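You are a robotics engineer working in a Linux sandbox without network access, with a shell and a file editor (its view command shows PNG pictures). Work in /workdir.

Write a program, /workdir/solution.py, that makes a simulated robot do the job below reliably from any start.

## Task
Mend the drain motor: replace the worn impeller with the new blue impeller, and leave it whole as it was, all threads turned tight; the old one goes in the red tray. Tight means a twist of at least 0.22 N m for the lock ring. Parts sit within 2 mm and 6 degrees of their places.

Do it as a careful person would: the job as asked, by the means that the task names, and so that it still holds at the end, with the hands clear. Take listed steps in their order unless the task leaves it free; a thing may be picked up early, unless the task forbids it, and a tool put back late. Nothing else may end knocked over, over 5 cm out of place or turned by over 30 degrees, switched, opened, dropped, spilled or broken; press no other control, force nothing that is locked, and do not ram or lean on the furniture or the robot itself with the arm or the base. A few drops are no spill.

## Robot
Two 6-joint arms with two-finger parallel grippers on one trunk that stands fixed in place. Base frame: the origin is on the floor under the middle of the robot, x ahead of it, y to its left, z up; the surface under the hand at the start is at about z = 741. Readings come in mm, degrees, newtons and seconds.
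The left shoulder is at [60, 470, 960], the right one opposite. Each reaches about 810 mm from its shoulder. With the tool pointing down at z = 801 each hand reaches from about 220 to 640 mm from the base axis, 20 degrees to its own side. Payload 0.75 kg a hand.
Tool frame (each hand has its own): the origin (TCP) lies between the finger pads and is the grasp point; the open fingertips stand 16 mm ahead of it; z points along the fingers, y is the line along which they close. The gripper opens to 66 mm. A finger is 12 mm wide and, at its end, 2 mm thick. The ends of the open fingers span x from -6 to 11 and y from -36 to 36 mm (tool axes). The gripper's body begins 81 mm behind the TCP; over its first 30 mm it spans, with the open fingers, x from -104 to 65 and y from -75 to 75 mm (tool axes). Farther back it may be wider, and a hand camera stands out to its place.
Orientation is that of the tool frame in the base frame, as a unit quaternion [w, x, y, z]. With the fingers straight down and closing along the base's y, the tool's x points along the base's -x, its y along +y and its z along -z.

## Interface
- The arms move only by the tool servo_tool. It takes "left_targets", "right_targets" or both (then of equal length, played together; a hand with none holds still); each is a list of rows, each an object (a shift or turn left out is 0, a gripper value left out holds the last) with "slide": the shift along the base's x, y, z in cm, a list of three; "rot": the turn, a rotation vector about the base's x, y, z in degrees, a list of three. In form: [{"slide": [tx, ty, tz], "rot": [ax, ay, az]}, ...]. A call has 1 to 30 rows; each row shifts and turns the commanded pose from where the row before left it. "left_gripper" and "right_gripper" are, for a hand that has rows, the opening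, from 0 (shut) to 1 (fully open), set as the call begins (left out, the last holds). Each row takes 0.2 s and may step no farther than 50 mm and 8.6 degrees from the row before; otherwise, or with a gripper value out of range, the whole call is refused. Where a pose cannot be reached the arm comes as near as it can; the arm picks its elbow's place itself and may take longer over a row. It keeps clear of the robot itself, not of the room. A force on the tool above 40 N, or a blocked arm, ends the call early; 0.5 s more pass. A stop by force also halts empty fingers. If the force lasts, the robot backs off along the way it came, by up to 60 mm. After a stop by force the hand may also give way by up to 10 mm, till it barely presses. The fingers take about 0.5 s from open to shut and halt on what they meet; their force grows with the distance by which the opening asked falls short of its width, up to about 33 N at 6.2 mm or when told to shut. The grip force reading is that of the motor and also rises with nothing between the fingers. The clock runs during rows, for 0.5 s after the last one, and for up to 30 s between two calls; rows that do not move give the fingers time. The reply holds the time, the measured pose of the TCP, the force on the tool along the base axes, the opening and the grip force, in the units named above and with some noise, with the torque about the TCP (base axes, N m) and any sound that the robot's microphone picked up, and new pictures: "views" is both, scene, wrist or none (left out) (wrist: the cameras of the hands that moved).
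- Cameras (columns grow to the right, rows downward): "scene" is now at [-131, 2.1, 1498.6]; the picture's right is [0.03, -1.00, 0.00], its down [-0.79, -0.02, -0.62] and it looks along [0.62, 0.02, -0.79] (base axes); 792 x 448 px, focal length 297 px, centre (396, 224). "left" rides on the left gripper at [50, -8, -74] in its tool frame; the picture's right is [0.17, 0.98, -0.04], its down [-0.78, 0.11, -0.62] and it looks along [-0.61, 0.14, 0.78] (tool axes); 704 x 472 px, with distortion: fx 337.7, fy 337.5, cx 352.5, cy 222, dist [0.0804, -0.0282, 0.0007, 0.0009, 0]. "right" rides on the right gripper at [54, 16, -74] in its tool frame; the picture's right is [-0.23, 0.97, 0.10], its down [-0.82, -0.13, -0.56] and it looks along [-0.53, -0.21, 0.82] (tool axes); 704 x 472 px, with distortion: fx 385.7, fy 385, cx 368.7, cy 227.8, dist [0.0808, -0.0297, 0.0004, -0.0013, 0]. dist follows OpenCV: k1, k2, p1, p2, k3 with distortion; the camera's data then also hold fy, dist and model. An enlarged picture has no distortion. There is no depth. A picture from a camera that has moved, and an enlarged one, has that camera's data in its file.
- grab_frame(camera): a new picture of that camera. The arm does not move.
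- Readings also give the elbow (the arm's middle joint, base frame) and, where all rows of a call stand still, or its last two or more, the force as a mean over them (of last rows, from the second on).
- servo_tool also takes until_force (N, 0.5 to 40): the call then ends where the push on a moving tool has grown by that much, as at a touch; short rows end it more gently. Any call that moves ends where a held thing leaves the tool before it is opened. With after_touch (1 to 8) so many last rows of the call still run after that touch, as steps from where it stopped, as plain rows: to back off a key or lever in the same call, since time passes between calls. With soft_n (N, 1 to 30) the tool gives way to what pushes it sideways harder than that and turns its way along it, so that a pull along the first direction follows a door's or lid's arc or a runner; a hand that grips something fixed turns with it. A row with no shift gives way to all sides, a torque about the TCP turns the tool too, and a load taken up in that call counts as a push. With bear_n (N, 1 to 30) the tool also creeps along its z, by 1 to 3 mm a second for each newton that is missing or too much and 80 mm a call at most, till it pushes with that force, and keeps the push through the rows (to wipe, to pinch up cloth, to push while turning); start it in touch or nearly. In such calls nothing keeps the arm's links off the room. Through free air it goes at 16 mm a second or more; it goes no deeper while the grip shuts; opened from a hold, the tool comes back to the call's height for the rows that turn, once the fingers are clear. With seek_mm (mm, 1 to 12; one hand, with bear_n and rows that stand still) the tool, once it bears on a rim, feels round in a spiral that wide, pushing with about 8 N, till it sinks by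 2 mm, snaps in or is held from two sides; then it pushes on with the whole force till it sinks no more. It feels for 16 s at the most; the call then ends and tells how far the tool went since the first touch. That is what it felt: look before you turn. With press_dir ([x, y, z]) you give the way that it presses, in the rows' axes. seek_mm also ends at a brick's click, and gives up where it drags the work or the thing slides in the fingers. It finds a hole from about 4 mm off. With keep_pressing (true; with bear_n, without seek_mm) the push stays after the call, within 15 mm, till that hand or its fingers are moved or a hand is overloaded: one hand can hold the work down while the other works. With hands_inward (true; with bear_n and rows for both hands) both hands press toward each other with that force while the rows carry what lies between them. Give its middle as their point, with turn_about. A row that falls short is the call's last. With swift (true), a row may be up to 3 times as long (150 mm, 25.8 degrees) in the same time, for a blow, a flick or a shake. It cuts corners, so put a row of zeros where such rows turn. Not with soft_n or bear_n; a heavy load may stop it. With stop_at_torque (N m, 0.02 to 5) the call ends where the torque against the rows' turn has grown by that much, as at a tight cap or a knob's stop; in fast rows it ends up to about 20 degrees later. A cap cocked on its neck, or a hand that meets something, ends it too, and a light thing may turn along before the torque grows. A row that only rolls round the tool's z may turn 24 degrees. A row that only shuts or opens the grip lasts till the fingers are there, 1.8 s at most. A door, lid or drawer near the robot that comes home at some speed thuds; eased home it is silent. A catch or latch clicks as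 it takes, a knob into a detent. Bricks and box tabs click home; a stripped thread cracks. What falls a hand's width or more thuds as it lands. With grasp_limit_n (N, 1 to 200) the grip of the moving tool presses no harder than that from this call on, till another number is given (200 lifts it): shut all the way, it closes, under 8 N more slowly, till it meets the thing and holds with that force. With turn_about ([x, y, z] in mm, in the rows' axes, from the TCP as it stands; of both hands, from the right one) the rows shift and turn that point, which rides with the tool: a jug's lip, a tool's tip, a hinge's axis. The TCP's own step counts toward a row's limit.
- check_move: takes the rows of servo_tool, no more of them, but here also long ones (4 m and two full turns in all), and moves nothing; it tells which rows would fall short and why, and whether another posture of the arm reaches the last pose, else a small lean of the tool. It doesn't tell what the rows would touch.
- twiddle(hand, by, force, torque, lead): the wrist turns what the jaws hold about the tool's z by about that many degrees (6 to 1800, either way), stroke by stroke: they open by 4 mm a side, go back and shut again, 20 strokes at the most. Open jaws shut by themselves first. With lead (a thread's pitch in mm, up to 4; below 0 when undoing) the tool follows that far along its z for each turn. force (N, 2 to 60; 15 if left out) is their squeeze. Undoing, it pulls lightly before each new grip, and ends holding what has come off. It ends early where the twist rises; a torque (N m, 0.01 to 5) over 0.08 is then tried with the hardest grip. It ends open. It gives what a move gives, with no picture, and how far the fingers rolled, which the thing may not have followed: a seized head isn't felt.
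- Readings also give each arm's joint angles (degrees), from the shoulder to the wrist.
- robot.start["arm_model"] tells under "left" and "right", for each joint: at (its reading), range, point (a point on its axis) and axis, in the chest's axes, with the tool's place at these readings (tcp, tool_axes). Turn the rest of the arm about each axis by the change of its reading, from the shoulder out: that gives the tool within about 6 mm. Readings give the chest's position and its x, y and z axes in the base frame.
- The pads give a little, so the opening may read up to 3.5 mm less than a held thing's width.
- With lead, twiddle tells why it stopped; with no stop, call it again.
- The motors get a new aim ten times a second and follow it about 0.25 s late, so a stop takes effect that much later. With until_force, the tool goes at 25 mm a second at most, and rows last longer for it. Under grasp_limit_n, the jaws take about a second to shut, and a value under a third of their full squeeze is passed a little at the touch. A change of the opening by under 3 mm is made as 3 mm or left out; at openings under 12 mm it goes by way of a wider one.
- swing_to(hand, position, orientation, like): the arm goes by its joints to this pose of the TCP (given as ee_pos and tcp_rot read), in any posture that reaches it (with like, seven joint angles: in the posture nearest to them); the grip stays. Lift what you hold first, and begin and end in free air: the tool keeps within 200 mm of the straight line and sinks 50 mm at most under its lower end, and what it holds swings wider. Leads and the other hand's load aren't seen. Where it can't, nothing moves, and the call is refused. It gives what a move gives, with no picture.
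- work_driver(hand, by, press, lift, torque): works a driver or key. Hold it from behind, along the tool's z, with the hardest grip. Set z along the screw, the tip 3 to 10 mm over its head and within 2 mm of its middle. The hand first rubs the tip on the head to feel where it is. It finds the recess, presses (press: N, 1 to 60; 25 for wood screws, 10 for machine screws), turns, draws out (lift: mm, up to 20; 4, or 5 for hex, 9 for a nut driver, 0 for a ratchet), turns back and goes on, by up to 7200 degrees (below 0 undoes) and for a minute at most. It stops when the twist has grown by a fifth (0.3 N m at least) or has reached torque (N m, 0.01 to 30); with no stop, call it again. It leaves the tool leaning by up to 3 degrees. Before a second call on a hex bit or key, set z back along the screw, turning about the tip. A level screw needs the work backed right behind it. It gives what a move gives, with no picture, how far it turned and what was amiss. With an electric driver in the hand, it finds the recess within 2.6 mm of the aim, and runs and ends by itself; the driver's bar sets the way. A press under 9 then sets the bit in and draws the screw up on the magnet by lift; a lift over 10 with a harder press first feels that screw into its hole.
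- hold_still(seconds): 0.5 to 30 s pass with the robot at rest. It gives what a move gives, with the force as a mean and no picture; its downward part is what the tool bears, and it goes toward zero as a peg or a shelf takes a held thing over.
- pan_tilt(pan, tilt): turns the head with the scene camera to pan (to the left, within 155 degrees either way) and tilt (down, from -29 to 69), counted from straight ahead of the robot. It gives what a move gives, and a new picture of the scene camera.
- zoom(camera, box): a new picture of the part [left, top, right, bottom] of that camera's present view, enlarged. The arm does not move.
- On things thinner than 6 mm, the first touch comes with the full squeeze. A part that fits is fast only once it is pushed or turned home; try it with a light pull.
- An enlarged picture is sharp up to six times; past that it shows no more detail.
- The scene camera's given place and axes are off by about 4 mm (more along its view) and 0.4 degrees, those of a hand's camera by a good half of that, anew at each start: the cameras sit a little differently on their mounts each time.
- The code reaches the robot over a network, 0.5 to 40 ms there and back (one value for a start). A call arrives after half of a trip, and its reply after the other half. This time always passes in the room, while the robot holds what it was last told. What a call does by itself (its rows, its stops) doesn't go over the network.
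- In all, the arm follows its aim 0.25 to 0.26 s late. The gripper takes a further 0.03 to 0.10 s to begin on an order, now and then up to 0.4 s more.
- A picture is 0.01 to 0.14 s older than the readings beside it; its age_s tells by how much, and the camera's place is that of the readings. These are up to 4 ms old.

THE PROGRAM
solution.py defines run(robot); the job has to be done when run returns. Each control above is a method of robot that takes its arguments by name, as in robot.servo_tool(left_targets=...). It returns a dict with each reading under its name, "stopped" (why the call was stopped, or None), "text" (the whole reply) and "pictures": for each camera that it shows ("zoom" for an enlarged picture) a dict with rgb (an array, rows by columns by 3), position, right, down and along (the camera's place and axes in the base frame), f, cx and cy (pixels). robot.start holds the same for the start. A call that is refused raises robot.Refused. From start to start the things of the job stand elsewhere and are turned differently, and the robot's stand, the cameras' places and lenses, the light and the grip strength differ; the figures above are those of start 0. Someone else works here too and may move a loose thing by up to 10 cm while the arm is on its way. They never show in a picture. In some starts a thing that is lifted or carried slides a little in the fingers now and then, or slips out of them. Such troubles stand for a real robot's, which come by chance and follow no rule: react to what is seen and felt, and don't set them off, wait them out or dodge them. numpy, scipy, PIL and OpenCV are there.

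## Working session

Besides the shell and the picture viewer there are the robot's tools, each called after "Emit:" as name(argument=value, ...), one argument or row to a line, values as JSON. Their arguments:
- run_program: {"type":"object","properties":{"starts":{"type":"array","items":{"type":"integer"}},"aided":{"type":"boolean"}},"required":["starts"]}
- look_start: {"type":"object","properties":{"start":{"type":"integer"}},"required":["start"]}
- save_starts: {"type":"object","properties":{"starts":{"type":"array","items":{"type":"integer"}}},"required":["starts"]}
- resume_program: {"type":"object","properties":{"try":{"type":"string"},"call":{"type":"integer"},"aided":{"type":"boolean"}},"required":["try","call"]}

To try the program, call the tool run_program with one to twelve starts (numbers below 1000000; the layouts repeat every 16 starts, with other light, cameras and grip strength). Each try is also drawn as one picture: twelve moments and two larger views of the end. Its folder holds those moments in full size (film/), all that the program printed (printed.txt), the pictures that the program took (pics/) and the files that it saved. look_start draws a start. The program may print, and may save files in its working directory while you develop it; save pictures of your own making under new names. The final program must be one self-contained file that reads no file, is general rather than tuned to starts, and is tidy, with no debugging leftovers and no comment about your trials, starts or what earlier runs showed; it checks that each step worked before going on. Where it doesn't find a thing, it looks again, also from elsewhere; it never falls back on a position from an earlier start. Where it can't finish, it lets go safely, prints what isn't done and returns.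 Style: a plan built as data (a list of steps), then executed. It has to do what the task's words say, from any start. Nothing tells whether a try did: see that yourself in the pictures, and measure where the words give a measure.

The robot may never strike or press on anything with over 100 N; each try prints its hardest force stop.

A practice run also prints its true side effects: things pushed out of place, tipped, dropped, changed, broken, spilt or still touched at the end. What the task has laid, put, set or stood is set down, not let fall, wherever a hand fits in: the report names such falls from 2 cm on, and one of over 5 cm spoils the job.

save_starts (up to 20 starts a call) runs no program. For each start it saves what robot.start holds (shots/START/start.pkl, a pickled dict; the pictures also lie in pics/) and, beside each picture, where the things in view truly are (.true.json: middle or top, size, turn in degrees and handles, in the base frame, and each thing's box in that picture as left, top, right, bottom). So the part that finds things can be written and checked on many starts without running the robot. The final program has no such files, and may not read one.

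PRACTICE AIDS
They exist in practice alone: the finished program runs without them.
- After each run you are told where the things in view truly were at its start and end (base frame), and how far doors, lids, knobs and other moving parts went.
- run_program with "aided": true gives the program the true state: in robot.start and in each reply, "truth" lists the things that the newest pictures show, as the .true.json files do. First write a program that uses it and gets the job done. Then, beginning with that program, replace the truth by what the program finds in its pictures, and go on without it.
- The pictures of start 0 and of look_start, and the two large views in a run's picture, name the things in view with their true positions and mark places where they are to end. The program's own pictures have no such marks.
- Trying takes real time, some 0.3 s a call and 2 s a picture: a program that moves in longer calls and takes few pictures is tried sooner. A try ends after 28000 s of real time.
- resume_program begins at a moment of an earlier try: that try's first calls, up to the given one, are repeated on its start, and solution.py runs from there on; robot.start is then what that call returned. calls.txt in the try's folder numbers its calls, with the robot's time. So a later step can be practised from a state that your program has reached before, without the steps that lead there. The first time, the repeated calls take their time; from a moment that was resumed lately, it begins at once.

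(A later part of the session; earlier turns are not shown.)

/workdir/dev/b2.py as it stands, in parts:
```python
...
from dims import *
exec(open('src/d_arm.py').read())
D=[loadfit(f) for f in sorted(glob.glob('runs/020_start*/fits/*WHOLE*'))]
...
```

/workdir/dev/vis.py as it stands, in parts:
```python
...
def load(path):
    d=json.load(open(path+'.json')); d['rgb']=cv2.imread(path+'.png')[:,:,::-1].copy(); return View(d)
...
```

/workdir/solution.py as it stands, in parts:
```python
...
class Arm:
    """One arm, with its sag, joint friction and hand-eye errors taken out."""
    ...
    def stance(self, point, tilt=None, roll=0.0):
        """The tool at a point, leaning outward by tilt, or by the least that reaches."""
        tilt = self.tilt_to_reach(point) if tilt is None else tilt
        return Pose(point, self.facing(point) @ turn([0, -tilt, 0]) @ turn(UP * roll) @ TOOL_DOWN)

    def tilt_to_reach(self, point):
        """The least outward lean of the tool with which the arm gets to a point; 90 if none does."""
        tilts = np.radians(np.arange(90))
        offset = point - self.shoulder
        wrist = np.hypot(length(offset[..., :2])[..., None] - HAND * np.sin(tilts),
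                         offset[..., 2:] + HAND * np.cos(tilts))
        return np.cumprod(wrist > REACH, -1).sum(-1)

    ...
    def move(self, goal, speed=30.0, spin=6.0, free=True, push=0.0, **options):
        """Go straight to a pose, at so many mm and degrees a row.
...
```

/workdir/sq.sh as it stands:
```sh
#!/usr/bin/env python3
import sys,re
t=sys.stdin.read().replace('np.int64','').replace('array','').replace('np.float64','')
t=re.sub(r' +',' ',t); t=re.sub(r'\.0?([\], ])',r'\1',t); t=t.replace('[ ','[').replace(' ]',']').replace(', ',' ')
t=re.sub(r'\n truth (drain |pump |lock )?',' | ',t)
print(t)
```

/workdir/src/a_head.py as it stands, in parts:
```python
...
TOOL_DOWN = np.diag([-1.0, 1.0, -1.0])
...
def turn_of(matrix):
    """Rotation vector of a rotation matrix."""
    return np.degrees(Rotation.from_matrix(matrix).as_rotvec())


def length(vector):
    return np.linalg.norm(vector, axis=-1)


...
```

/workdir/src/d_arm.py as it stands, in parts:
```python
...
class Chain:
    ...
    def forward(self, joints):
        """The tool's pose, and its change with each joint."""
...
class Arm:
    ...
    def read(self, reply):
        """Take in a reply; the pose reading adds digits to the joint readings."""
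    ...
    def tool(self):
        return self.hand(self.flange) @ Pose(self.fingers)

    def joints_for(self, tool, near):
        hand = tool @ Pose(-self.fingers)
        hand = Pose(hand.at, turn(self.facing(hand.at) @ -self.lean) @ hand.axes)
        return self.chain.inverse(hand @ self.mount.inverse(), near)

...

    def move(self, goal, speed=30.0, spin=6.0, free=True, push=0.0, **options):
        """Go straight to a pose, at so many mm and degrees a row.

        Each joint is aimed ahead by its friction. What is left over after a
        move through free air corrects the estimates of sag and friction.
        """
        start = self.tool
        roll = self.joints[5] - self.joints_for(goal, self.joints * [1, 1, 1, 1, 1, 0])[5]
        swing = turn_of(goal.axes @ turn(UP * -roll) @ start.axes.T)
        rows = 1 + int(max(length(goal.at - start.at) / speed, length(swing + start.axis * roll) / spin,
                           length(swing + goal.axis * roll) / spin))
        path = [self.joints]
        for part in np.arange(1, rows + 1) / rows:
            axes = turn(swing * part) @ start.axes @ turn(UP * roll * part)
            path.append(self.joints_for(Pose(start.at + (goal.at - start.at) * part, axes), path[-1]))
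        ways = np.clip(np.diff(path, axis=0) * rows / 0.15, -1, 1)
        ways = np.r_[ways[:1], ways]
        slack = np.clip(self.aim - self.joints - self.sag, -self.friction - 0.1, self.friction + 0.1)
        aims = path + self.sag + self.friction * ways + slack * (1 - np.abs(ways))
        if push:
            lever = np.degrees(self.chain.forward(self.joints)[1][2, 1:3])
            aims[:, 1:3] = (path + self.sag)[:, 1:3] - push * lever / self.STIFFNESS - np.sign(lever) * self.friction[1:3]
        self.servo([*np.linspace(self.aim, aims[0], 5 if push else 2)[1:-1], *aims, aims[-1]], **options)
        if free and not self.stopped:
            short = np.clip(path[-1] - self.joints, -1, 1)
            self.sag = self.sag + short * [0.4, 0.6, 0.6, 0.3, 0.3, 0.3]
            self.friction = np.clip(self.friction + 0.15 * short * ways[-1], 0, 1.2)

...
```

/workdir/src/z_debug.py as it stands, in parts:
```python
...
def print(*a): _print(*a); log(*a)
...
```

View /workdir/pics/m.png

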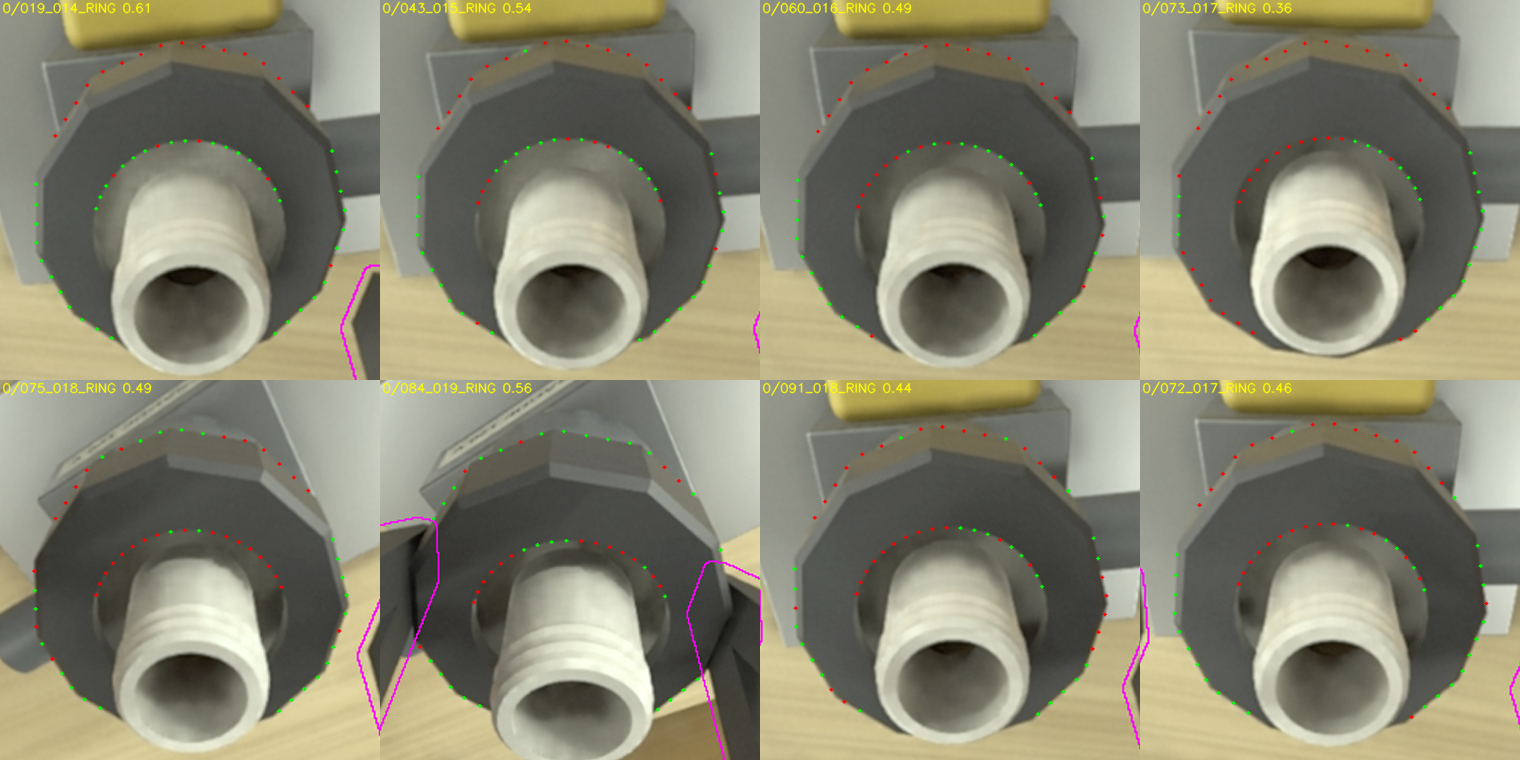

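```bash
cd /workdir && head -31 runs/022_start0/log.txt | grep -v "fit\|TRUE" | ./sq.sh | cut -c1-170; echo; grep -v "fit\|TRUE" runs/021_start0/log.txt | sed -n 14,44p | ./sq.sh | cut -c1-150; head -c 1500 runs/022_start0/calls.txt
```

```text
0 STEP survey
1 move stand_aside l [330 441.8 1000] err [-2.1 -0.6 5.8] [-0.8 -0.2 0.2] F [5.1 -1.7 2.6] T 0.03 0.07 0.09 w 66 q6 -0
2 move stand_aside r [330 -441.8 1000] err [-3.2 0.4 6.1] [1.2 -0.1 -0.2] F [4.9 1.2 1.8] T -0.02 0.02 -0.06 w 66 q6 -1
4 STEP measure_motor
5 move measure_motor l [374 84 915] err [-3.2 2.3 -8.3] [0.3 1.2 0.3] F [-4.6 6.6 -1.1] T -0.08 0 0.1 w 66 q6 -0
7 move measure_motor l [392.9 99.4 881.4] err [-1.6 0.5 -4.3] [0.1 0.7 -0.2] F [0.6 -0.5 2.8] T 0.02 0.09 0.03 w 66 q6 -0
9 move measure_motor l [374.9 118.2 881.9] err [-0.9 0.7 -6.8] [0.1 0.5 -0.2] F [5.5 -6.8 -0.8] T 0.05 0.06 -0.04 w 66 q6 -0
11 move measure_motor l [398.5 91.4 917.4] err [2.4 -1.1 4.6] [-0.3 -0.3 -0.3] F [-2.9 4 -0.7] T 0.04 0.06 -0.1 w 66 q6 -0
13 move measure_motor l [393.7 99.6 880.4] err [0.6 1.9 0.7] [1.6 -1.1 -0.3] F [0.9 -1 2] T 0.05 0.06 -0.07 w 66 q6 111
16 move measure_motor l [388 98.5 881.8] err [-1.4 3.6 -1.6] [1.3 1.6 0.7] F [-2.6 2.9 0] T -0.05 -0.06 0.05 w 66 q6 -110
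17 CAL [389.7 98 751.9] 0.9754 lean [-0.5 0.9 0.7] mount [-1.3 -0.2 -3] worst 5.1
17 STEP unscrew


20 move close_on l [387.7 98.3 851.9] err [-0 -1.4 5.8] [0.3 0.2 -0.8] F [1.7 -1.5 1.7] Tz -0.06 w 66 q6 -137
23 trim 3 [-0 -1.4 5.8] [0.4 -0.5 3.8]
24 move close_on l [387.7 98.3 831.9] err [-1.5 1.6 0.4] [0.7 0.2 0] F [0.4 -1.2 2.5] Tz -0.03 w 66 q6 -136
29 trim 5 [-1.5 1.7 0.4] [-0.2 0.6 -1.9]
32 move roll_ring l [389.6 100.3 830] err [0.2 -0.8 -1.6] [-0.1 -1.6 0] F [-8.8 8.4 13.4] Tz -0.13 w 53.8 q6 135
33 move let_go l [389.7 99.5 828.4] err [-0.3 -0.3 -0.8] [-0.4 -1.5 0.3] F [-2.7 3.5 16] Tz -0.04 w 54.1 q6 137
35 move let_go l [389.3 99.4 857.8] err [-1.4 3.9 -16.4] [0.7 -0.7 0.2] F [0.8 -0.3 -3] Tz 0.01 w 66 q6 137
37 move travel l [387.6 97.4 860.4] err [2.9 1.5 -6.8] [-0.4 0.9 0.4] F [-5.1 6.3 -0.1] Tz 0.05 w 66 q6 -137
39 move close_on l [388 98.1 853.4] err [0.4 -1.7 -6.4] [-0.5 -0.3 -0.4] F [5 -4.5 -0.4] Tz -0.03 w 66 q6 -136
41 trim 2 [0.5 -1.8 -6.4] [-0.4 -0.5 -7.2]
42 move close_on l [388 98.1 833.4] err [0.6 -1.7 -1.5] [-0.6 -0.5 -0.1] F [1.3 -1.2 1.4] Tz -0.05 w 66 q6 -136
48 trim 6 [0.7 -1.8 -1.5] [0.3 0.5 -4]
51 move roll_ring l [390 100.1 829.4] err [-0 -0.9 -1.5] [0.2 -1.7 -0.1] F [-10.4 11 13.2] Tz -0.1 w 53.8 q6 136
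52 move let_go l [390 99.2 827.9] err [-0.3 -0.4 -0.5] [0.2 -1.2 0.2] F [-3.5 4.3 15.7] Tz 0.02 w 53.8 q6 137
54 move let_go l [392.3 95.9 852.9] err [-0.8 1.4 -14.6] [0.7 -1.2 0.1] F [0 0.4 -2.6] Tz 0 w 65.8 q6 138
56 move travel l [387.9 97.2 861.8] err [3.4 -1.1 -3.8] [-0.5 0.5 0.3] F [1.2 -0.4 -1.5] Tz 0.1 w 65.8 q6 -136
58 move close_on l [388.1 97.7 854.4] err [1.7 -0.2 -6.2] [-0.8 -0.2 -0.1] F [6.6 -6 -0.9] Tz -0.03 w 65.8 q6 -130
61 trim 3 [1.7 -0.3 -6.2] [0.6 -0 -6.5]
62 move close_on l [388.1 97.7 834.4] err [1.1 -2.1 -2.1] [-0.4 -0.1 -0.1] F [-1.6 1.7 2.3] Tz -0.08 w 65.8 q6 -130
63 trim 1 [1.1 -2.1 -2.1] [-0.1 -0.3 -2.7]
66 move roll_ring l [390.1 99.9 831.6] err [0.2 -1.2 -1.5] [0.1 -2.3 -0.3] F [-12.8 14.4 13.2] Tz -0.18 w 54.1 q6 141
67 move let_go l [390.3 98.7 830.1] err [-0.5 -0.4 -0.6] [0.3 -1.6 0.1] F [-2 3.4 14] Tz -0.04 w 54.1 q6 143
69 move let_go l [392.4 95.1 858.2] err [-1.6 1.4 -8.8] [0.4 -1.4 0.1] F [0.1 0.5 -3] Tz 0 w 66 q6 145
71 move travel l [388.5 96.7 862.9] err [-0.6 -1.2 -4.8] [-0.2 0.7 -0.2] F [-6.2 5.2 0.6] Tz 0.09 w 66 q6 -131
73 move close_on l [388.2 97.5 855.6] err [1.5 -0.4 -4.2] [-0.4 -0.4 0] F [4.5 -5.6 -0.7] Tz 0.09 w 66 q6 -134
75 trim 2 [1.6 -0.5 -4.2] [0.3 0.4 -5.9]
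76 move close_on l [388.2 97.5 835.6] err [1.6 -1.1 -1.2] [-0.4 -0.3 0.4] F [0.8 0.1 1.9] Tz -0.06 w 66 q6 -134
82 trim 6 [1.7 -1.1 -1.2] [0 -0.1 -4.8]
85 move roll_ring l [390.2 99.6 830.8] err [0.2 -0.8 -2] [0.2 -2 -0.8] F [-11.3 12.1 13] Tz -0.14 w 53.8 q6 137
86 move let_go l [390.4 98.8 828.8] err [-0.2 -0.2 -0.7] [-0.2 -1.6 0.1] F [-3.3 3.3 13.8] Tz 0.03 w 53.8 q6 138
88 move let_go l [390 98.8 858.3] err [-0.4 2.2 -11] [0.5 -1.4 0.2] F [0.2 0.1 -3.9] Tz 0 w 65.8 q6 140

1 2.4 s servo_tool
2 5.3 s servo_tool
3 6.4 s pan_tilt
4 6.4 s zoom
5 10.1 s servo_tool
6 10.1 s grab_frame
7 11.8 s servo_tool
8 11.9 s grab_frame
9 13.3 s servo_tool
10 13.4 s grab_frame
11 15.0 s servo_tool
12 15.0 s grab_frame
13 19.9 s servo_tool
14 20.0 s grab_frame
15 25.0 s servo_tool
16 29.3 s servo_tool
17 29.3 s grab_frame
18 31.6 s servo_tool
19 31.7 s grab_frame
20 32.9 s servo_tool
21 33.8 s servo_tool
22 34.5 s servo_tool
23 36.2 s servo_tool
24 37.0 s servo_tool
25 37.7 s servo_tool
26 38.6 s servo_tool
27 39.4 s servo_tool
28 40.1 s servo_tool
29 40.8 s servo_tool
30 41.6 s servo_tool
31 42.3 s servo_tool
32 43.2 s servo_tool
33 44.0 s servo_tool
34 44.7 s servo_tool
35 46.2 s servo_tool
36 52.0 s servo_tool
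37 57.6 s servo_tool
38 58.8 s servo_tool
39 60.7 s servo_tool
40 62.5 s servo_tool
41 67.8 s servo_tool
42 73.2 s servo_tool
43 73.2 s grab_frame
44 74.6 s servo_tool
45 75.3 s servo_tool
46 76.1 s servo_tool
47 77.8 s servo_tool
48 78.6 s servo_tool
49 79.3 s servo_tool
50 80.0 s servo_tool
51 80.8 s servo_tool
52 82.3 s servo_tool
53 88.1 s servo_tool
54 93.6 s servo_tool
55 94.7 s servo_tool
56 96.9 s servo_tool
57 98.6 s servo_tool
58 104.0 s servo_tool
59 109.1 s servo_tool
60 109.2 s grab_frame
61 110.6 s servo_tool
62 112.3 s servo_tool
63 113.1 s servo_tool
64 113.8 s servo_tool
65 115.3 s servo_tool
66 121.1 s servo_tool
67 126.6 s servo_tool
68 127.8 s servo_tool
69 129.1 s servo_tool
70 130.8 s servo_tool
71 136.2 s servo_tool
72 141.3 s servo
```

```bash
cd /workdir && cat > dev/exp_sag.py <<'EOF'


def run(robot):
    import pickle
    rng = np.random.default_rng(int(abs(robot.start['left_ee_pos'][0]) * 10))
    arms = [Arm(robot, s) for s in ('left', 'right')]
    out = []
    for a in arms:
        a.move(a.stance(np.array([330, 0.94 * a.shoulder[1], 1000.])))
    for a in arms:
        sg = np.sign(a.shoulder[1])
        for i in range(45):
            if i % 3 == 0:
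                r = rng.uniform(360, 600); az = -sg * rng.uniform(20, 60); tilt = rng.choice([0, 0, 0, 15, 30]); z = rng.uniform(910, 940)
            else:
                z += rng.choice([-12, 12])
            if i % 3 != 1: roll = rng.uniform(-140, 140)
            p = np.r_[a.shoulder[:2] + r * np.array([np.cos(np.radians(az)), np.sin(np.radians(az))]), z]
            j0 = a.joints.copy(); a0 = a.aim.copy()
            a.move(a.stance(p, max(tilt, a.tilt_to_reach(p) + 3 * (a.tilt_to_reach(p) > 0)), roll))
            out.append(dict(side=a.side, j0=j0, a0=a0, aim=a.aim.copy(), j=a.joints.copy()))
        a.move(a.stance(np.array([330, 0.94 * a.shoulder[1], 1000.])))
    pickle.dump(out, open('sag.pkl', 'wb'))
EOF
cat src/[a-d]_*.py dev/exp_sag.py > solution.py
```

```text
(no output)
```

Emit:
run_program(
  starts=[0,1,2,3],
  aided=true,
)

```text
start 0: the program crashed; ended at 189 s after 60 calls; force stops 0; side effects: none; picture: runs/023_start0/film.png
truly, at the start (base frame, mm): drain motor middle [390.0, 101.0, 786.0], turned -80.0 degrees; blue impeller middle [516.0, -56.0, 768.0], turned -17.0 degrees; pump cover middle [390.0, 101.0, 833.0], turned -80.0 degrees; lock ring middle [390.0, 101.0, 819.0], turned -80.0 degrees; worn impeller middle [390.0, 101.0, 818.0], turned -80.0 degrees; scrap top [388.0, -94.0, 755.0], turned -19.0 degrees; red tray middle [388.0, -94.0, 762.0], turned -19.0 degrees; drain motor parts board middle [381.0, 61.0, 751.0], turned -93.0 degrees; drain motor leaflet middle [705.0, 67.0, 873.0], turned -92.0 degrees
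truly, at the end (base frame, mm): drain motor middle [390.0, 101.0, 786.0], turned -80.0 degrees; blue impeller middle [516.0, -56.0, 768.0], turned -17.0 degrees; pump cover middle [390.0, 101.0, 833.0], turned -80.0 degrees; lock ring middle [390.0, 101.0, 819.0], turned -80.0 degrees; worn impeller middle [390.0, 101.0, 818.0], turned -80.0 degrees; scrap top [388.0, -94.0, 755.0], turned -19.0 degrees; red tray middle [388.0, -94.0, 762.0], turned -19.0 degrees; drain motor parts board middle [381.0, 61.0, 751.0], turned -93.0 degrees; drain motor leaflet middle [705.0, 67.0, 873.0], turned -92.0 degrees
Traceback (most recent call last):
  File "solution.py", line 580, in run
    a.move(a.stance(p, max(tilt, a.tilt_to_reach(p) + 3 * (a.tilt_to_reach(p) > 0)), roll))
    ~~~~~~^^^^^^^^^^^^^^^^^^^^^^^^^^^^^^^^^^^^^^^^^^^^^^^^^^^^^^^^^^^^^^^^^^^^^^^^^^^^^^^^^
  File "solution.py", line 502, in move
    self.servo([*np.linspace(self.aim, aims[0], 5 if push else 2)[1:-1], *aims, aims[-1]], **options)
    ~~~~~~~~~~^^^^^^^^^^^^^^^^^^^^^^^^^^^^^^^^^^^^^^^^^^^^^^^^^^^^^^^^^^^^^^^^^^^^^^^^^^^^^^^^^^^^^^^
  File "solution.py", line 474, in servo
    self.read(self.robot.servo_tool(**{f"{self.side}_targets": rows}, **options))
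              ~~~~~~~~~~~~~~~~~~~~~^^^^^^^^^^^^^^^^^^^^^^^^^^^^^^^^^^^^^^^^^^^^^
Refused: row 7 steps farther than a row can; nothing moved

start 1: the program crashed; ended at 192 s after 60 calls; force stops 0; side effects: none; picture: runs/023_start1/film.png
truly, at the start (base frame, mm): drain motor middle [389.0, 30.0, 798.0], turned -96.0 degrees; blue impeller middle [538.0, -71.0, 780.0], turned -11.0 degrees; pump cover middle [389.0, 30.0, 845.0], turned -96.0 degrees; lock ring middle [389.0, 30.0, 831.0], turned -96.0 degrees; worn impeller middle [389.0, 30.0, 829.0], turned -96.0 degrees; scrap top [378.0, -160.0, 768.0], turned -104.0 degrees; red tray middle [378.0, -160.0, 775.0], turned -104.0 degrees; drain motor parts board middle [440.0, 49.0, 763.0], turned -106.0 degrees; drain motor leaflet middle [744.0, 40.0, 886.0], turned -100.0 degrees
truly, at the end (base frame, mm): drain motor middle [389.0, 30.0, 798.0], turned -96.0 degrees; blue impeller middle [538.0, -71.0, 780.0], turned -11.0 degrees; pump cover middle [389.0, 30.0, 845.0], turned -96.0 degrees; lock ring middle [389.0, 30.0, 831.0], turned -96.0 degrees; worn impeller middle [389.0, 30.0, 829.0], turned -96.0 degrees; scrap top [378.0, -160.0, 768.0], turned -104.0 degrees; red tray middle [378.0, -160.0, 775.0], turned -104.0 degrees; drain motor parts board middle [440.0, 49.0, 763.0], turned -106.0 degrees; drain motor leaflet middle [744.0, 40.0, 886.0], turned -100.0 degrees
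Traceback (most recent call last):
  File "solution.py", line 580, in run
    a.move(a.stance(p, max(tilt, a.tilt_to_reach(p) + 3 * (a.tilt_to_reach(p) > 0)), roll))
    ~~~~~~^^^^^^^^^^^^^^^^^^^^^^^^^^^^^^^^^^^^^^^^^^^^^^^^^^^^^^^^^^^^^^^^^^^^^^^^^^^^^^^^^
  File "solution.py", line 502, in move
    self.servo([*np.linspace(self.aim, aims[0], 5 if push else 2)[1:-1], *aims, aims[-1]], **options)
    ~~~~~~~~~~^^^^^^^^^^^^^^^^^^^^^^^^^^^^^^^^^^^^^^^^^^^^^^^^^^^^^^^^^^^^^^^^^^^^^^^^^^^^^^^^^^^^^^^
  File "solution.py", line 474, in servo
    self.read(self.robot.servo_tool(**{f"{self.side}_targets": rows}, **options))
              ~~~~~~~~~~~~~~~~~~~~~^^^^^^^^^^^^^^^^^^^^^^^^^^^^^^^^^^^^^^^^^^^^^
Refused: row 12 steps farther than a row can; nothing moved

start 2: the program crashed; ended at 188 s after 59 calls; force stops 0; side effects: none; picture: runs/023_start2/film.png
truly, at the start (base frame, mm): drain motor middle [365.0, 91.0, 785.0], turned -54.0 degrees; blue impeller middle [516.0, 51.0, 767.0], turned 129.0 degrees; pump cover middle [365.0, 91.0, 832.0], turned -54.0 degrees; lock ring middle [365.0, 91.0, 818.0], turned -54.0 degrees; worn impeller middle [365.0, 91.0, 817.0], turned -54.0 degrees; scrap top [405.0, -123.0, 754.0], turned 114.0 degrees; red tray middle [405.0, -123.0, 761.0], turned 114.0 degrees; drain motor parts board middle [389.0, 92.0, 750.0], turned -83.0 degrees; drain motor leaflet middle [708.0, 47.0, 873.0], turned -84.0 degrees
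truly, at the end (base frame, mm): drain motor middle [365.0, 91.0, 785.0], turned -54.0 degrees; blue impeller middle [516.0, 51.0, 767.0], turned 129.0 degrees; pump cover middle [365.0, 91.0, 832.0], turned -54.0 degrees; lock ring middle [365.0, 91.0, 818.0], turned -54.0 degrees; worn impeller middle [365.0, 91.0, 817.0], turned -54.0 degrees; scrap top [405.0, -123.0, 754.0], turned 114.0 degrees; red tray middle [405.0, -123.0, 761.0], turned 114.0 degrees; drain motor parts board middle [389.0, 92.0, 750.0], turned -83.0 degrees; drain motor leaflet middle [708.0, 47.0, 873.0], turned -84.0 degrees
Traceback (most recent call last):
  File "solution.py", line 580, in run
    a.move(a.stance(p, max(tilt, a.tilt_to_reach(p) + 3 * (a.tilt_to_reach(p) > 0)), roll))
    ~~~~~~^^^^^^^^^^^^^^^^^^^^^^^^^^^^^^^^^^^^^^^^^^^^^^^^^^^^^^^^^^^^^^^^^^^^^^^^^^^^^^^^^
  File "solution.py", line 502, in move
    self.servo([*np.linspace(self.aim, aims[0], 5 if push else 2)[1:-1], *aims, aims[-1]], **options)
    ~~~~~~~~~~^^^^^^^^^^^^^^^^^^^^^^^^^^^^^^^^^^^^^^^^^^^^^^^^^^^^^^^^^^^^^^^^^^^^^^^^^^^^^^^^^^^^^^^
  File "solution.py", line 474, in servo
    self.read(self.robot.servo_tool(**{f"{self.side}_targets": rows}, **options))
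              ~~~~~~~~~~~~~~~~~~~~~^^^^^^^^^^^^^^^^^^^^^^^^^^^^^^^^^^^^^^^^^^^^^
Refused: row 6 steps farther than a row can; nothing moved

start 3: the program crashed; ended at 152 s after 54 calls; force stops 0; side effects: none; picture: runs/023_start3/film.png
truly, at the start (base frame, mm): drain motor middle [429.0, 96.0, 786.0], turned -88.0 degrees; blue impeller middle [542.0, -87.0, 764.0], turned -101.0 degrees; pump cover middle [429.0, 96.0, 834.0], turned -88.0 degrees; lock ring middle [429.0, 96.0, 820.0], turned -88.0 degrees; scrap top [346.0, -164.0, 756.0], turned 89.0 degrees; red tray middle [346.0, -164.0, 763.0], turned 89.0 degrees; drain motor parts board middle [386.0, 29.0, 751.0], turned -91.0 degrees; drain motor leaflet middle [692.0, 108.0, 874.0], turned -87.0 degrees
truly, at the end (base frame, mm): drain motor middle [429.0, 96.0, 786.0], turned -88.0 degrees; blue impeller middle [542.0, -87.0, 764.0], turned -101.0 degrees; pump cover middle [429.0, 96.0, 834.0], turned -88.0 degrees; lock ring middle [429.0, 96.0, 820.0], turned -88.0 degrees; scrap top [346.0, -164.0, 756.0], turned 89.0 degrees; red tray middle [346.0, -164.0, 763.0], turned 89.0 degrees; drain motor parts board middle [386.0, 29.0, 751.0], turned -91.0 degrees; drain motor leaflet middle [692.0, 108.0, 874.0], turned -87.0 degrees
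Traceback (most recent call last):
  File "solution.py", line 580, in run
    a.move(a.stance(p, max(tilt, a.tilt_to_reach(p) + 3 * (a.tilt_to_reach(p) > 0)), roll))
    ~~~~~~^^^^^^^^^^^^^^^^^^^^^^^^^^^^^^^^^^^^^^^^^^^^^^^^^^^^^^^^^^^^^^^^^^^^^^^^^^^^^^^^^
  File "solution.py", line 502, in move
    self.servo([*np.linspace(self.aim, aims[0], 5 if push else 2)[1:-1], *aims, aims[-1]], **options)
    ~~~~~~~~~~^^^^^^^^^^^^^^^^^^^^^^^^^^^^^^^^^^^^^^^^^^^^^^^^^^^^^^^^^^^^^^^^^^^^^^^^^^^^^^^^^^^^^^^
  File "solution.py", line 474, in servo
    self.read(self.robot.servo_tool(**{f"{self.side}_targets": rows}, **options))
              ~~~~~~~~~~~~~~~~~~~~~^^^^^^^^^^^^^^^^^^^^^^^^^^^^^^^^^^^^^^^^^^^^^
Refused: row 1 steps farther than a row can; nothing moved
```

```bash
cd /workdir && cat > dev/fake.py <<'EOF'
import pickle
for f in ('a_head','b_shapes','c_vision','d_arm'): exec(open(f'/workdir/src/{f}.py').read())
np.set_printoptions(precision=1,suppress=True,linewidth=200)
class R: start=pickle.load(open('/workdir/shots/3/start.pkl','rb'))
def servo(self,aims,opening=None,**o):
    aims=[self.aim,*aims]; P=[self.chain.forward(a)[0] for a in aims]
    for i,(a,b) in enumerate(zip(P,P[1:])):
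        if length(b.at-a.at)>50 or length(turn_of(b.axes@a.axes.T))>8.6: print('BAD',self.side,i,len(aims),aims[0],aims[i],aims[i+1],aims[-1],length(b.at-a.at),turn_of(b.axes@a.axes.T)); break
    self.aim=aims[-1]; self.joints=self.aim-self.sag; self.flange=self.chain.forward(self.joints)[0]
Arm.servo=servo
if __name__=='__main__':
    for s in ('left','right'): print(Arm(R,s).chain.limits.T, Arm(R,s).joints)
    exec(open('/workdir/dev/exp_sag.py').read()); run(R)
EOF
cd /tmp && python3 /workdir/dev/fake.py; tail -3 /workdir/runs/023_start3/calls.txt
```

```text
[[-175. -104.    2. -175. -105. -175.]
 [ 175.   70.  178.  175.  126.  175.]] [ 49.7   4.9  76.3   0.  100.   49.4]
[[-175. -104.    2. -175. -105. -175.]
 [ 175.   70.  178.  175.  126.  175.]] [53.9 25.4 64.8  0.1 91.1 53.5]
BAD right 30 71 [ 44.7  11.5 108.6   2.6  29.6 175. ] [ 44.7   8.9 112.1   2.8  24.6 175. ] [ 45.   10.9 108.1   1.1  30.8  -3.9] [ 44.3   9.1 108.4   2.5  31.8 175. ] 4.127553855540661 [  66.    69.6 -151.4]
BAD right 29 45 [ 44.5   8.  108.2   2.9  32.  175. ] [ 44.6   7.6 108.4  -9.5  42.2 175. ] [ 43.9   8.5 106.7  -7.6  45.3  -3.5] [ 39.7   8.2 106.4   0.1  50.6  65. ] 2.4490661798891837 [-57.7 -30.9 163.9]
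BAD right 43 46 [ 39.9   8.3 105.8   0.   50.5 108.6] [ 33.5  23.1  84.3  -0.2  56.5 175. ] [33.4 24.3 82.   0.  59.  -3.1] [33.4 24.3 82.   0.  59.  -3.1] 2.2514547269018848 [-39.5 -25.8 171.6]
BAD right 33 42 [ 52.2  18.9  89.8   0.2  70.6 175. ] [ 38.2  14.   99.7  -0.1  65.4 175. ] [37.8 14.7 98.8 -0.  66.8 -3. ] [35.  14.4 99.6  0.  66.3 29.9] 3.0452692813068096 [ -1.   -0.5 177.5]
BAD right 33 41 [  42.     7.5  105.5   -0.4   66.6 -175. ] [  53.4   26.6   79.8    0.1   73.2 -175. ] [53.7 27.9 77.8 -0.  74.8  2.4] [ 55.   31.5  72.1  -0.   77.  -25.7] 3.8608739946308215 [  -0.1    0.  -177.1]
BAD right 32 36 [ 54.8  30.3  69.4   0.2  80.6 175. ] [ 45.3  11.1 103.2  -0.   65.1 175.1] [ 44.9  11.4 103.   -0.   66.2  -3.1] [ 44.5  10.9 103.8  -0.   65.9   2.5] 3.8862403480791703 [ -0.1   0.1 177.8]
BAD right 31 45 [ 26.   26.6  84.3   0.3  68.9 175. ] [ 31.4  17.1 100.   21.   40.7 175. ] [32.3 17.9 97.9 17.9 43.2 -6.1] [ 40.8  16.4 100.    0.1  34.2  79.9] 3.567528637475215 [  36.8   68.8 -157.2]
BAD right 31 75 [ 52.5  14.9  94.8   0.4  70.5 175. ] [ 52.7  13.9  95.2   0.1  70.2 175. ] [52.7 14.6 94.2  0.1 71.5 -0.5] [ 52.5  14.2  93.4   0.4  72.6 175. ] 0.3657329329238911 [ -0.2  -0.7 175.6]
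BAD right 31 73 [ 52.5  14.2  93.4   0.4  72.6 175. ] [ 52.7  13.3  93.6   0.1  72.4 175. ] [52.7 14.  92.7  0.1 73.7  0. ] [ 52.6  13.6  91.9   0.3  74.9 175. ] 0.3691514834531705 [ -0.1  -0.5 175.1]
BAD right 34 79 [ 52.6  13.6  91.9   0.3  74.9 175. ] [ 36.8  21.   83.9   5.6  67.1 175.1] [36.6 22.2 81.9  5.4 69.  -0.8] [ 26.4  42.1  52.1   0.4  71.1 175.1] 3.7058560013705186 [ -9.  -26.2 173.6]
BAD right 31 74 [ 26.4  42.1  52.1   0.4  71.1 175.1] [ 26.5  41.2  52.9   0.1  70.3 175.1] [26.5 42.1 51.1  0.1 72.2  1. ] [ 26.4  42.   50.    0.4  73.3 175.1] 0.3369777354606379 [-40.5 -20.4 168.1]
BAD right 31 75 [ 26.4  42.   50.    0.4  73.3 175.1] [ 26.5  41.1  50.7   0.1  72.6 175.1] [26.5 42.  48.9  0.1 74.4 -0.7] [ 26.5  42.   47.8   0.3  75.6 175.1] 0.3312080282015023 [-40.8 -20.6 169.7]
BAD right 28 70 [ 26.5  42.   47.8   0.3  75.6 175.1] [ 39.6  32.2  65.6  -6.3  73.9 175.1] [40.  32.6 65.  -6.1 75.1 -2. ] [ 56.8  29.6  71.3   0.3  79.3 175.1] 4.7662373737572645 [-30.5  -1.3 174.7]
BAD right 31 76 [ 56.8  29.6  71.3   0.3  79.3 175.1] [ 56.9  29.3  72.8   0.   77.4 175.1] [56.9 29.9 71.9  0.1 78.6 -1.3] [ 56.8  30.2  72.8   0.3  77.3 175.1] 0.3543040876741329 [  0.1  -0.1 176.4]
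BAD right 30 76 [ 21.6  22.4  88.1   0.9  54.5 175.1] [ 21.8  21.3  89.2   0.3  52.9 175.1] [21.8 22.1 87.5  0.2 55.4 -4.6] [ 21.6  21.7  86.8   0.8  56.5 175.1] 0.3817465800599055 [-45.1 -18.7 173. ]
BAD right 30 77 [ 21.6  21.7  86.8   0.8  56.5 175.1] [ 21.8  21.1  89.    0.3  53.4 175.1] [21.9 22.  87.3  0.2 55.7 -4.6] [ 21.6  22.4  88.1   0.9  54.4 175.1] 0.370544906752587 [-45.1 -18.7 173. ]
BAD right 38 42 [ 49.7  18.3  99.5   1.2  46.7 175.1] [  9.6 -14.5 118.6  -0.3  74.7 175.1] [  7.7 -14.1 117.7   0.1  76.6  -4.2] [  6.  -14.3 117.4  -0.   77.5   0. ] 8.572967889699429 [ -1.5   0.  177.2]
51 144.8 s servo_tool
52 148.7 s servo_tool
53 151.2 s servo_tool
```

```bash
cd /workdir && python3 - <<'EOF'
import re
p='src/d_arm.py'; t=open(p).read()
t=t.replace("""        roll = self.joints[5] - self.joints_for(goal, self.joints * [1, 1, 1, 1, 1, 0])[5]
""","""        roll = self.joints_for(goal, self.joints * [1, 1, 1, 1, 1, 0])[5] - self.joints[5]
        roll *= self.chain.axes[5] @ self.chain.tool.axis
""")
open(p,'w').write(t)
EOF
(cd /tmp && python3 /workdir/dev/fake.py | cut -c1-200); cat src/[a-d]_*.py dev/exp_sag.py > solution.py
```

```text
[[-175. -104.    2. -175. -105. -175.]
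 [ 175.   70.  178.  175.  126.  175.]] [ 49.7   4.9  76.3   0.  100.   49.4]
[[-175. -104.    2. -175. -105. -175.]
 [ 175.   70.  178.  175.  126.  175.]] [53.9 25.4 64.8  0.1 91.1 53.5]
```

Emit:
run_program(
  starts=[0,1,2],
  aided=true,
)

```text
start 0: the program ran to its end; ended at 337 s after 107 calls; force stops 0; side effects: none; picture: runs/024_start0/film.png
truly, at the start (base frame, mm): drain motor middle [390.0, 101.0, 786.0], turned -80.0 degrees; blue impeller middle [516.0, -56.0, 768.0], turned -17.0 degrees; pump cover middle [390.0, 101.0, 833.0], turned -80.0 degrees; lock ring middle [390.0, 101.0, 819.0], turned -80.0 degrees; worn impeller middle [390.0, 101.0, 818.0], turned -80.0 degrees; scrap top [388.0, -94.0, 755.0], turned -19.0 degrees; red tray middle [388.0, -94.0, 762.0], turned -19.0 degrees; drain motor parts board middle [381.0, 61.0, 751.0], turned -93.0 degrees; drain motor leaflet middle [705.0, 67.0, 873.0], turned -92.0 degrees
truly, at the end (base frame, mm): drain motor middle [390.0, 101.0, 786.0], turned -80.0 degrees; blue impeller middle [516.0, -56.0, 768.0], turned -17.0 degrees; pump cover middle [390.0, 101.0, 833.0], turned -80.0 degrees; lock ring middle [390.0, 101.0, 819.0], turned -80.0 degrees; worn impeller middle [390.0, 101.0, 818.0], turned -80.0 degrees; scrap top [388.0, -94.0, 755.0], turned -19.0 degrees; red tray middle [388.0, -94.0, 762.0], turned -19.0 degrees

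start 1: the program ran to its end; ended at 322 s after 105 calls; force stops 0; side effects: none; picture: runs/024_start1/film.png
truly, at the start (base frame, mm): drain motor middle [389.0, 30.0, 798.0], turned -96.0 degrees; blue impeller middle [538.0, -71.0, 780.0], turned -11.0 degrees; pump cover middle [389.0, 30.0, 845.0], turned -96.0 degrees; lock ring middle [389.0, 30.0, 831.0], turned -96.0 degrees; worn impeller middle [389.0, 30.0, 829.0], turned -96.0 degrees; scrap top [378.0, -160.0, 768.0], turned -104.0 degrees; red tray middle [378.0, -160.0, 775.0], turned -104.0 degrees; drain motor parts board middle [440.0, 49.0, 763.0], turned -106.0 degrees; drain motor leaflet middle [744.0, 40.0, 886.0], turned -100.0 degrees
truly, at the end (base frame, mm): drain motor middle [389.0, 30.0, 798.0], turned -96.0 degrees; blue impeller middle [538.0, -71.0, 780.0], turned -11.0 degrees; pump cover middle [389.0, 30.0, 845.0], turned -96.0 degrees; lock ring middle [389.0, 30.0, 831.0], turned -96.0 degrees; worn impeller middle [389.0, 30.0, 829.0], turned -96.0 degrees; scrap top [378.0, -160.0, 768.0], turned -104.0 degrees; red tray middle [378.0, -160.0, 775.0], turned -104.0 degrees

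start 2: the program ran to its end; ended at 324 s after 108 calls; force stops 0; side effects: none; picture: runs/024_start2/film.png
truly, at the start (base frame, mm): drain motor middle [365.0, 91.0, 785.0], turned -54.0 degrees; blue impeller middle [516.0, 51.0, 767.0], turned 129.0 degrees; pump cover middle [365.0, 91.0, 832.0], turned -54.0 degrees; lock ring middle [365.0, 91.0, 818.0], turned -54.0 degrees; worn impeller middle [365.0, 91.0, 817.0], turned -54.0 degrees; scrap top [405.0, -123.0, 754.0], turned 114.0 degrees; red tray middle [405.0, -123.0, 761.0], turned 114.0 degrees; drain motor parts board middle [389.0, 92.0, 750.0], turned -83.0 degrees; drain motor leaflet middle [708.0, 47.0, 873.0], turned -84.0 degrees
truly, at the end (base frame, mm): drain motor middle [365.0, 91.0, 785.0], turned -54.0 degrees; blue impeller middle [516.0, 51.0, 767.0], turned 129.0 degrees; pump cover middle [365.0, 91.0, 832.0], turned -54.0 degrees; lock ring middle [365.0, 91.0, 818.0], turned -54.0 degrees; worn impeller middle [365.0, 91.0, 817.0], turned -54.0 degrees; scrap top [405.0, -123.0, 754.0], turned 114.0 degrees; red tray middle [405.0, -123.0, 761.0], turned 114.0 degrees; drain motor parts board middle [389.0, 92.0, 750.0], turned -83.0 degrees
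```

```bash
cd /workdir && cat > dev/c1.py <<'EOF'
import sys; sys.path.insert(0,'/workdir/dev')
from fake import *
np.set_printoptions(precision=2,suppress=True,linewidth=200)
# features: 1, way, dz(TCP)/dq [m/rad], dz(tool x), dz(tool y), dz(tool z), dz(elbow)
for j in range(6):
  print('joint',j,' 1 way Jtcp Jx Jy Jz')
  for s in (0,1,2):
    D=pickle.load(open(f'runs/024_start{s}/sag.pkl','rb'))
    for side in ('left','right'):
        ch=Arm(R,side).chain; X=[];Y=[]
        for d in D:
            if d['side']!=side: continue
            t,J=ch.forward(d['j']); dq=d['j']-d['j0']
            if j<3 and abs(dq[j])<0.5: continue
            w=np.clip(dq[j]/1.0,-1,1)
            X.append([1,w,np.degrees(J[2,j])/1000,*(np.cross(J[3:,j],t.axes.T)[:,2])]); Y.append((d['aim']-d['j'])[j])
        X=np.array(X);Y=np.array(Y); lam=np.array([.01,.01,.003,.03,.03,100 if j>2 else .03]); c=np.linalg.solve(X.T@X+np.diag(lam),X.T@Y)
        print('  ',s,side[0],c,'rms %.2f raw %.2f'%(np.std(Y-X@c),np.std(Y)))
EOF
python3 dev/c1.py
```

```text
joint 0  1 way Jtcp Jx Jy Jz
   0 l [-0.38  0.23  0.    0.    0.    0.  ] rms 0.47 raw 0.51
   0 r [0.24 0.01 0.   0.   0.   0.  ] rms 0.56 raw 0.56
   1 l [-0.05  0.24  0.    0.    0.    0.  ] rms 0.49 raw 0.54
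   1 r [-0.28  0.18  0.    0.    0.    0.  ] rms 0.50 raw 0.53
   2 l [-0.01  0.26  0.    0.    0.    0.  ] rms 0.45 raw 0.51
   2 r [0.06 0.26 0.   0.   0.   0.  ] rms 0.38 raw 0.45
joint 1  1 way Jtcp Jx Jy Jz
   0 l [ 3.72  0.62  8.4   0.54  0.37 -0.3 ] rms 0.34 raw 0.99
   0 r [ 2.1   0.74  6.83  0.6  -0.88 -1.09] rms 0.47 raw 0.96
   1 l [ 0.28  0.61  2.82  0.65  0.75 -0.44] rms 0.35 raw 0.85
   1 r [ 0.47  0.61  4.2   0.73 -0.79 -1.66] rms 0.43 raw 0.98
   2 l [ 2.55  0.73  6.86  0.54  0.72 -1.14] rms 0.47 raw 1.19
   2 r [ 2.29  0.63  7.51  0.6  -0.97 -0.4 ] rms 0.46 raw 1.36
joint 2  1 way Jtcp Jx Jy Jz
   0 l [-0.98  0.43 -5.3  -0.97 -0.87  1.59] rms 0.41 raw 1.09
   0 r [ -3.14   0.4  -16.01  -1.26   1.76   3.49] rms 0.74 raw 1.61
   1 l [ 0.83  0.38  0.05 -1.58 -1.63  0.53] rms 0.57 raw 1.61
   1 r [-0.63  0.3  -7.21 -1.4   1.36  1.9 ] rms 0.71 raw 1.55
   2 l [-1.93  0.39 -9.65 -1.01 -1.64  2.16] rms 0.63 raw 1.58
   2 r [ -3.09   0.22 -18.8   -1.45   1.45   3.12] rms 0.69 raw 1.62
joint 3  1 way Jtcp Jx Jy Jz
   0 l [-0.01 -0.03 -2.42  1.27  1.04 -0.  ] rms 0.46 raw 1.10
   0 r [  0.19  -0.05 -10.84   1.69  -2.55  -0.  ] rms 1.11 raw 2.28
   1 l [ 0.2  -0.16 -2.44  1.56  1.8  -0.  ] rms 0.84 raw 1.74
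   1 r [ 0.13 -0.09 -3.58  1.16 -1.27 -0.  ] rms 0.58 raw 1.33
   2 l [-0.06 -0.04  0.28  0.9   1.59  0.  ] rms 0.36 raw 1.13
   2 r [-0.04  0.07 -3.38  1.28 -1.95 -0.  ] rms 0.71 raw 1.45
joint 4  1 way Jtcp Jx Jy Jz
   0 l [-1.81  0.08  2.64  1.56  1.24  0.  ] rms 0.31 raw 1.46
   0 r [-1.89  0.1  -1.46  1.38 -2.14 -0.  ] rms 0.35 raw 1.65
   1 l [-1.27  0.16 -2.49  1.67  1.78 -0.  ] rms 0.32 raw 1.55
   1 r [-1.62 -0.05  2.28  1.38 -1.54  0.  ] rms 0.42 raw 1.34
   2 l [-1.89  0.05 -0.44  1.36  1.99 -0.  ] rms 0.42 raw 1.75
   2 r [-2.46 -0.03  1.03  1.62 -1.79  0.  ] rms 0.37 raw 1.74
joint 5  1 way Jtcp Jx Jy Jz
   0 l [-0.51  0.12  0.01 -5.41 -4.84  0.  ] rms 0.66 raw 1.05
   0 r [ 0.46  0.16 -0.   -5.17  7.07  0.  ] rms 0.83 raw 2.40
   1 l [-0.19  0.11  0.01 -5.03 -5.85  0.  ] rms 0.65 raw 1.70
   1 r [-0.19  0.14 -0.   -4.75  4.33  0.  ] rms 0.73 raw 1.19
   2 l [-0.12  0.2   0.   -2.42 -4.39  0.  ] rms 0.80 raw 1.13
   2 r [ 0.14  0.21 -0.   -4.16  5.18  0.  ] rms 0.63 raw 1.39
```

```bash
cd /workdir && grep TEXT runs/022_start0/log.txt | head -1; cat > dev/c2.py <<'EOF'
import sys; sys.path.insert(0,'/workdir/dev')
from fake import *
np.set_printoptions(precision=2,suppress=True,linewidth=200)
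run=sys.argv[1]
for s in map(int,sys.argv[2:]):
    D0=pickle.load(open(f'runs/{run}_start{s}/sag.pkl','rb')); R.start=pickle.load(open(f'shots/{s}/start.pkl','rb'))
    for side in ('left','right'):
        A=Arm(R,side); ch=A.chain; D=[d for d in D0 if d['side']==side]
        F=[ch.forward(d['aim']) for d in D]
        def res(x):
            r=[]
            for d,(t,J) in zip(D,F):
                cmd=d['aim']+np.linalg.solve(J,np.r_[x[:3],t.axes@x[3:6]])
                w=np.clip((d['j']-d['j0'])/1.0,-1,1)
                r.append(cmd-d['j']-x[6:12]-x[12:18]*w-np.r_[0,x[18:22],0]*np.degrees(J[2])/1000)
            return np.array(r)
        x=least_squares(lambda x:np.r_[res(x).ravel(),x*0.003],np.zeros(22),loss='soft_l1',f_scale=0.2).x
        print(s,side[0],'p',x[:3],'R',x[3:6],'R if down',turn_of(A.flange.axes.T@TOOL_DOWN),'\n   const',x[6:12],'fric',x[12:18],'lever',x[18:22],'rms',res(x).std(0))
EOF
python3 dev/c2.py 024 0 1 2
```

```text
87   TEXT stopped in row 7 (left hand): the force on the tool passed its limit at 44 N (the readings are from after the stop); the commanded pose is now the measured one stops so far: 1, the hardest at 44 N stopped in row 7 (left hand): the force on the tool passed its limit at 44 N (the readings are from after the stop); the commanded pose is now the measured one
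0 l p [-1.24 -3.11 11.6 ] R [ 0.89 -1.01  7.46] R if down [ 0.83 -1.07 -0.26] 
   const [-0.06  1.58  0.09  0.08  0.24 -7.46] fric [0.27 0.55 0.52 0.06 0.14 0.45] lever [5.19 3.5  7.41 0.71] rms [0.3  0.43 0.36 0.17 0.28 0.36]
0 r p [3.4  1.53 9.59] R [ -1.3   -0.88 -49.06] R if down [-1.08 -0.94  0.58] 
   const [ -0.03   0.78  -1.65   0.07   0.28 -49.16] fric [0.25 0.63 0.57 0.08 0.14 0.31] lever [ 3.51 -1.98  0.03  2.01] rms [0.21 0.41 0.35 0.25 0.24 0.35]
1 l p [-0.14 -1.35  7.55] R [ 1.09 -0.96 12.44] R if down [ 0.97 -0.82 -0.08] 
   const [  0.09  -0.59  -0.52  -0.04   0.32 -12.46] fric [0.35 0.62 0.43 0.01 0.17 0.34] lever [ 1.42  0.47 11.57  0.48] rms [0.21 0.44 0.43 0.21 0.33 0.27]
1 r p [0.26 4.06 8.22] R [ -1.07  -0.84 -42.9 ] R if down [-1.   -0.87  0.23] 
   const [  0.09  -0.47  -0.31  -0.02   0.23 -42.72] fric [0.3  0.51 0.59 0.05 0.12 0.4 ] lever [ 1.22  0.69 -9.61  4.26] rms [0.25 0.44 0.52 0.2  0.3  0.27]
2 l p [ 1.32 -2.   13.23] R [ 1.21 -0.73 21.91] R if down [ 1.02 -0.79 -0.24] 
   const [  0.01  -0.25  -1.55   0.06   0.69 -22.07] fric [0.25 0.71 0.45 0.06 0.05 0.41] lever [ 1.59 -0.55  4.74  1.7 ] rms [0.24 0.42 0.39 0.19 0.27 0.35]
2 r p [1.3  2.27 3.84] R [ -1.11  -0.86 -11.54] R if down [-1.03 -0.83  0.38] 
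   const [  0.06   0.75   0.82  -0.01  -1.38 -11.46] fric [ 0.31  0.63  0.26  0.13 -0.04  0.36] lever [  3.58  -0.12 -21.35   3.03] rms [0.2  0.47 0.59 0.17 0.26 0.27]
```

```bash
cd /workdir && python3 - <<'EOF'
p='src/d_arm.py'; t=open(p).read()
t=t.replace('''    def move(self, goal, speed''','''    def swing(self, goal):
        """Go to a pose by the joints. As the pose is absolute, the commanded pose is then known."""
        self.aim = self.joints_for(goal, self.joints * [1, 1, 1, 1, 1, 0])
        pose = self.chain.forward(self.aim)[0]
        self.read(self.robot.swing_to(hand=self.side, position=pose.at.tolist(), like=np.insert(self.aim, 2, 0).tolist(),
                                      orientation=np.roll(Rotation.from_matrix(pose.axes).as_quat(), 1).tolist()))

    def move(self, goal, speed''')
open(p,'w').write(t)
p='dev/exp_sag.py'; t=open(p).read()
t=t.replace("""        a.move(a.stance(np.array([330, 0.94 * a.shoulder[1], 1000.])))
    for a""","""        a.swing(a.stance(np.array([330, 0.94 * a.shoulder[1], 1000.]))); print(np.round(a.aim - a.joints, 2))
    for a""")
open(p,'w').write(t)
EOF
cat src/[a-d]_*.py dev/exp_sag.py > solution.py
```

```text
(no output)
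```

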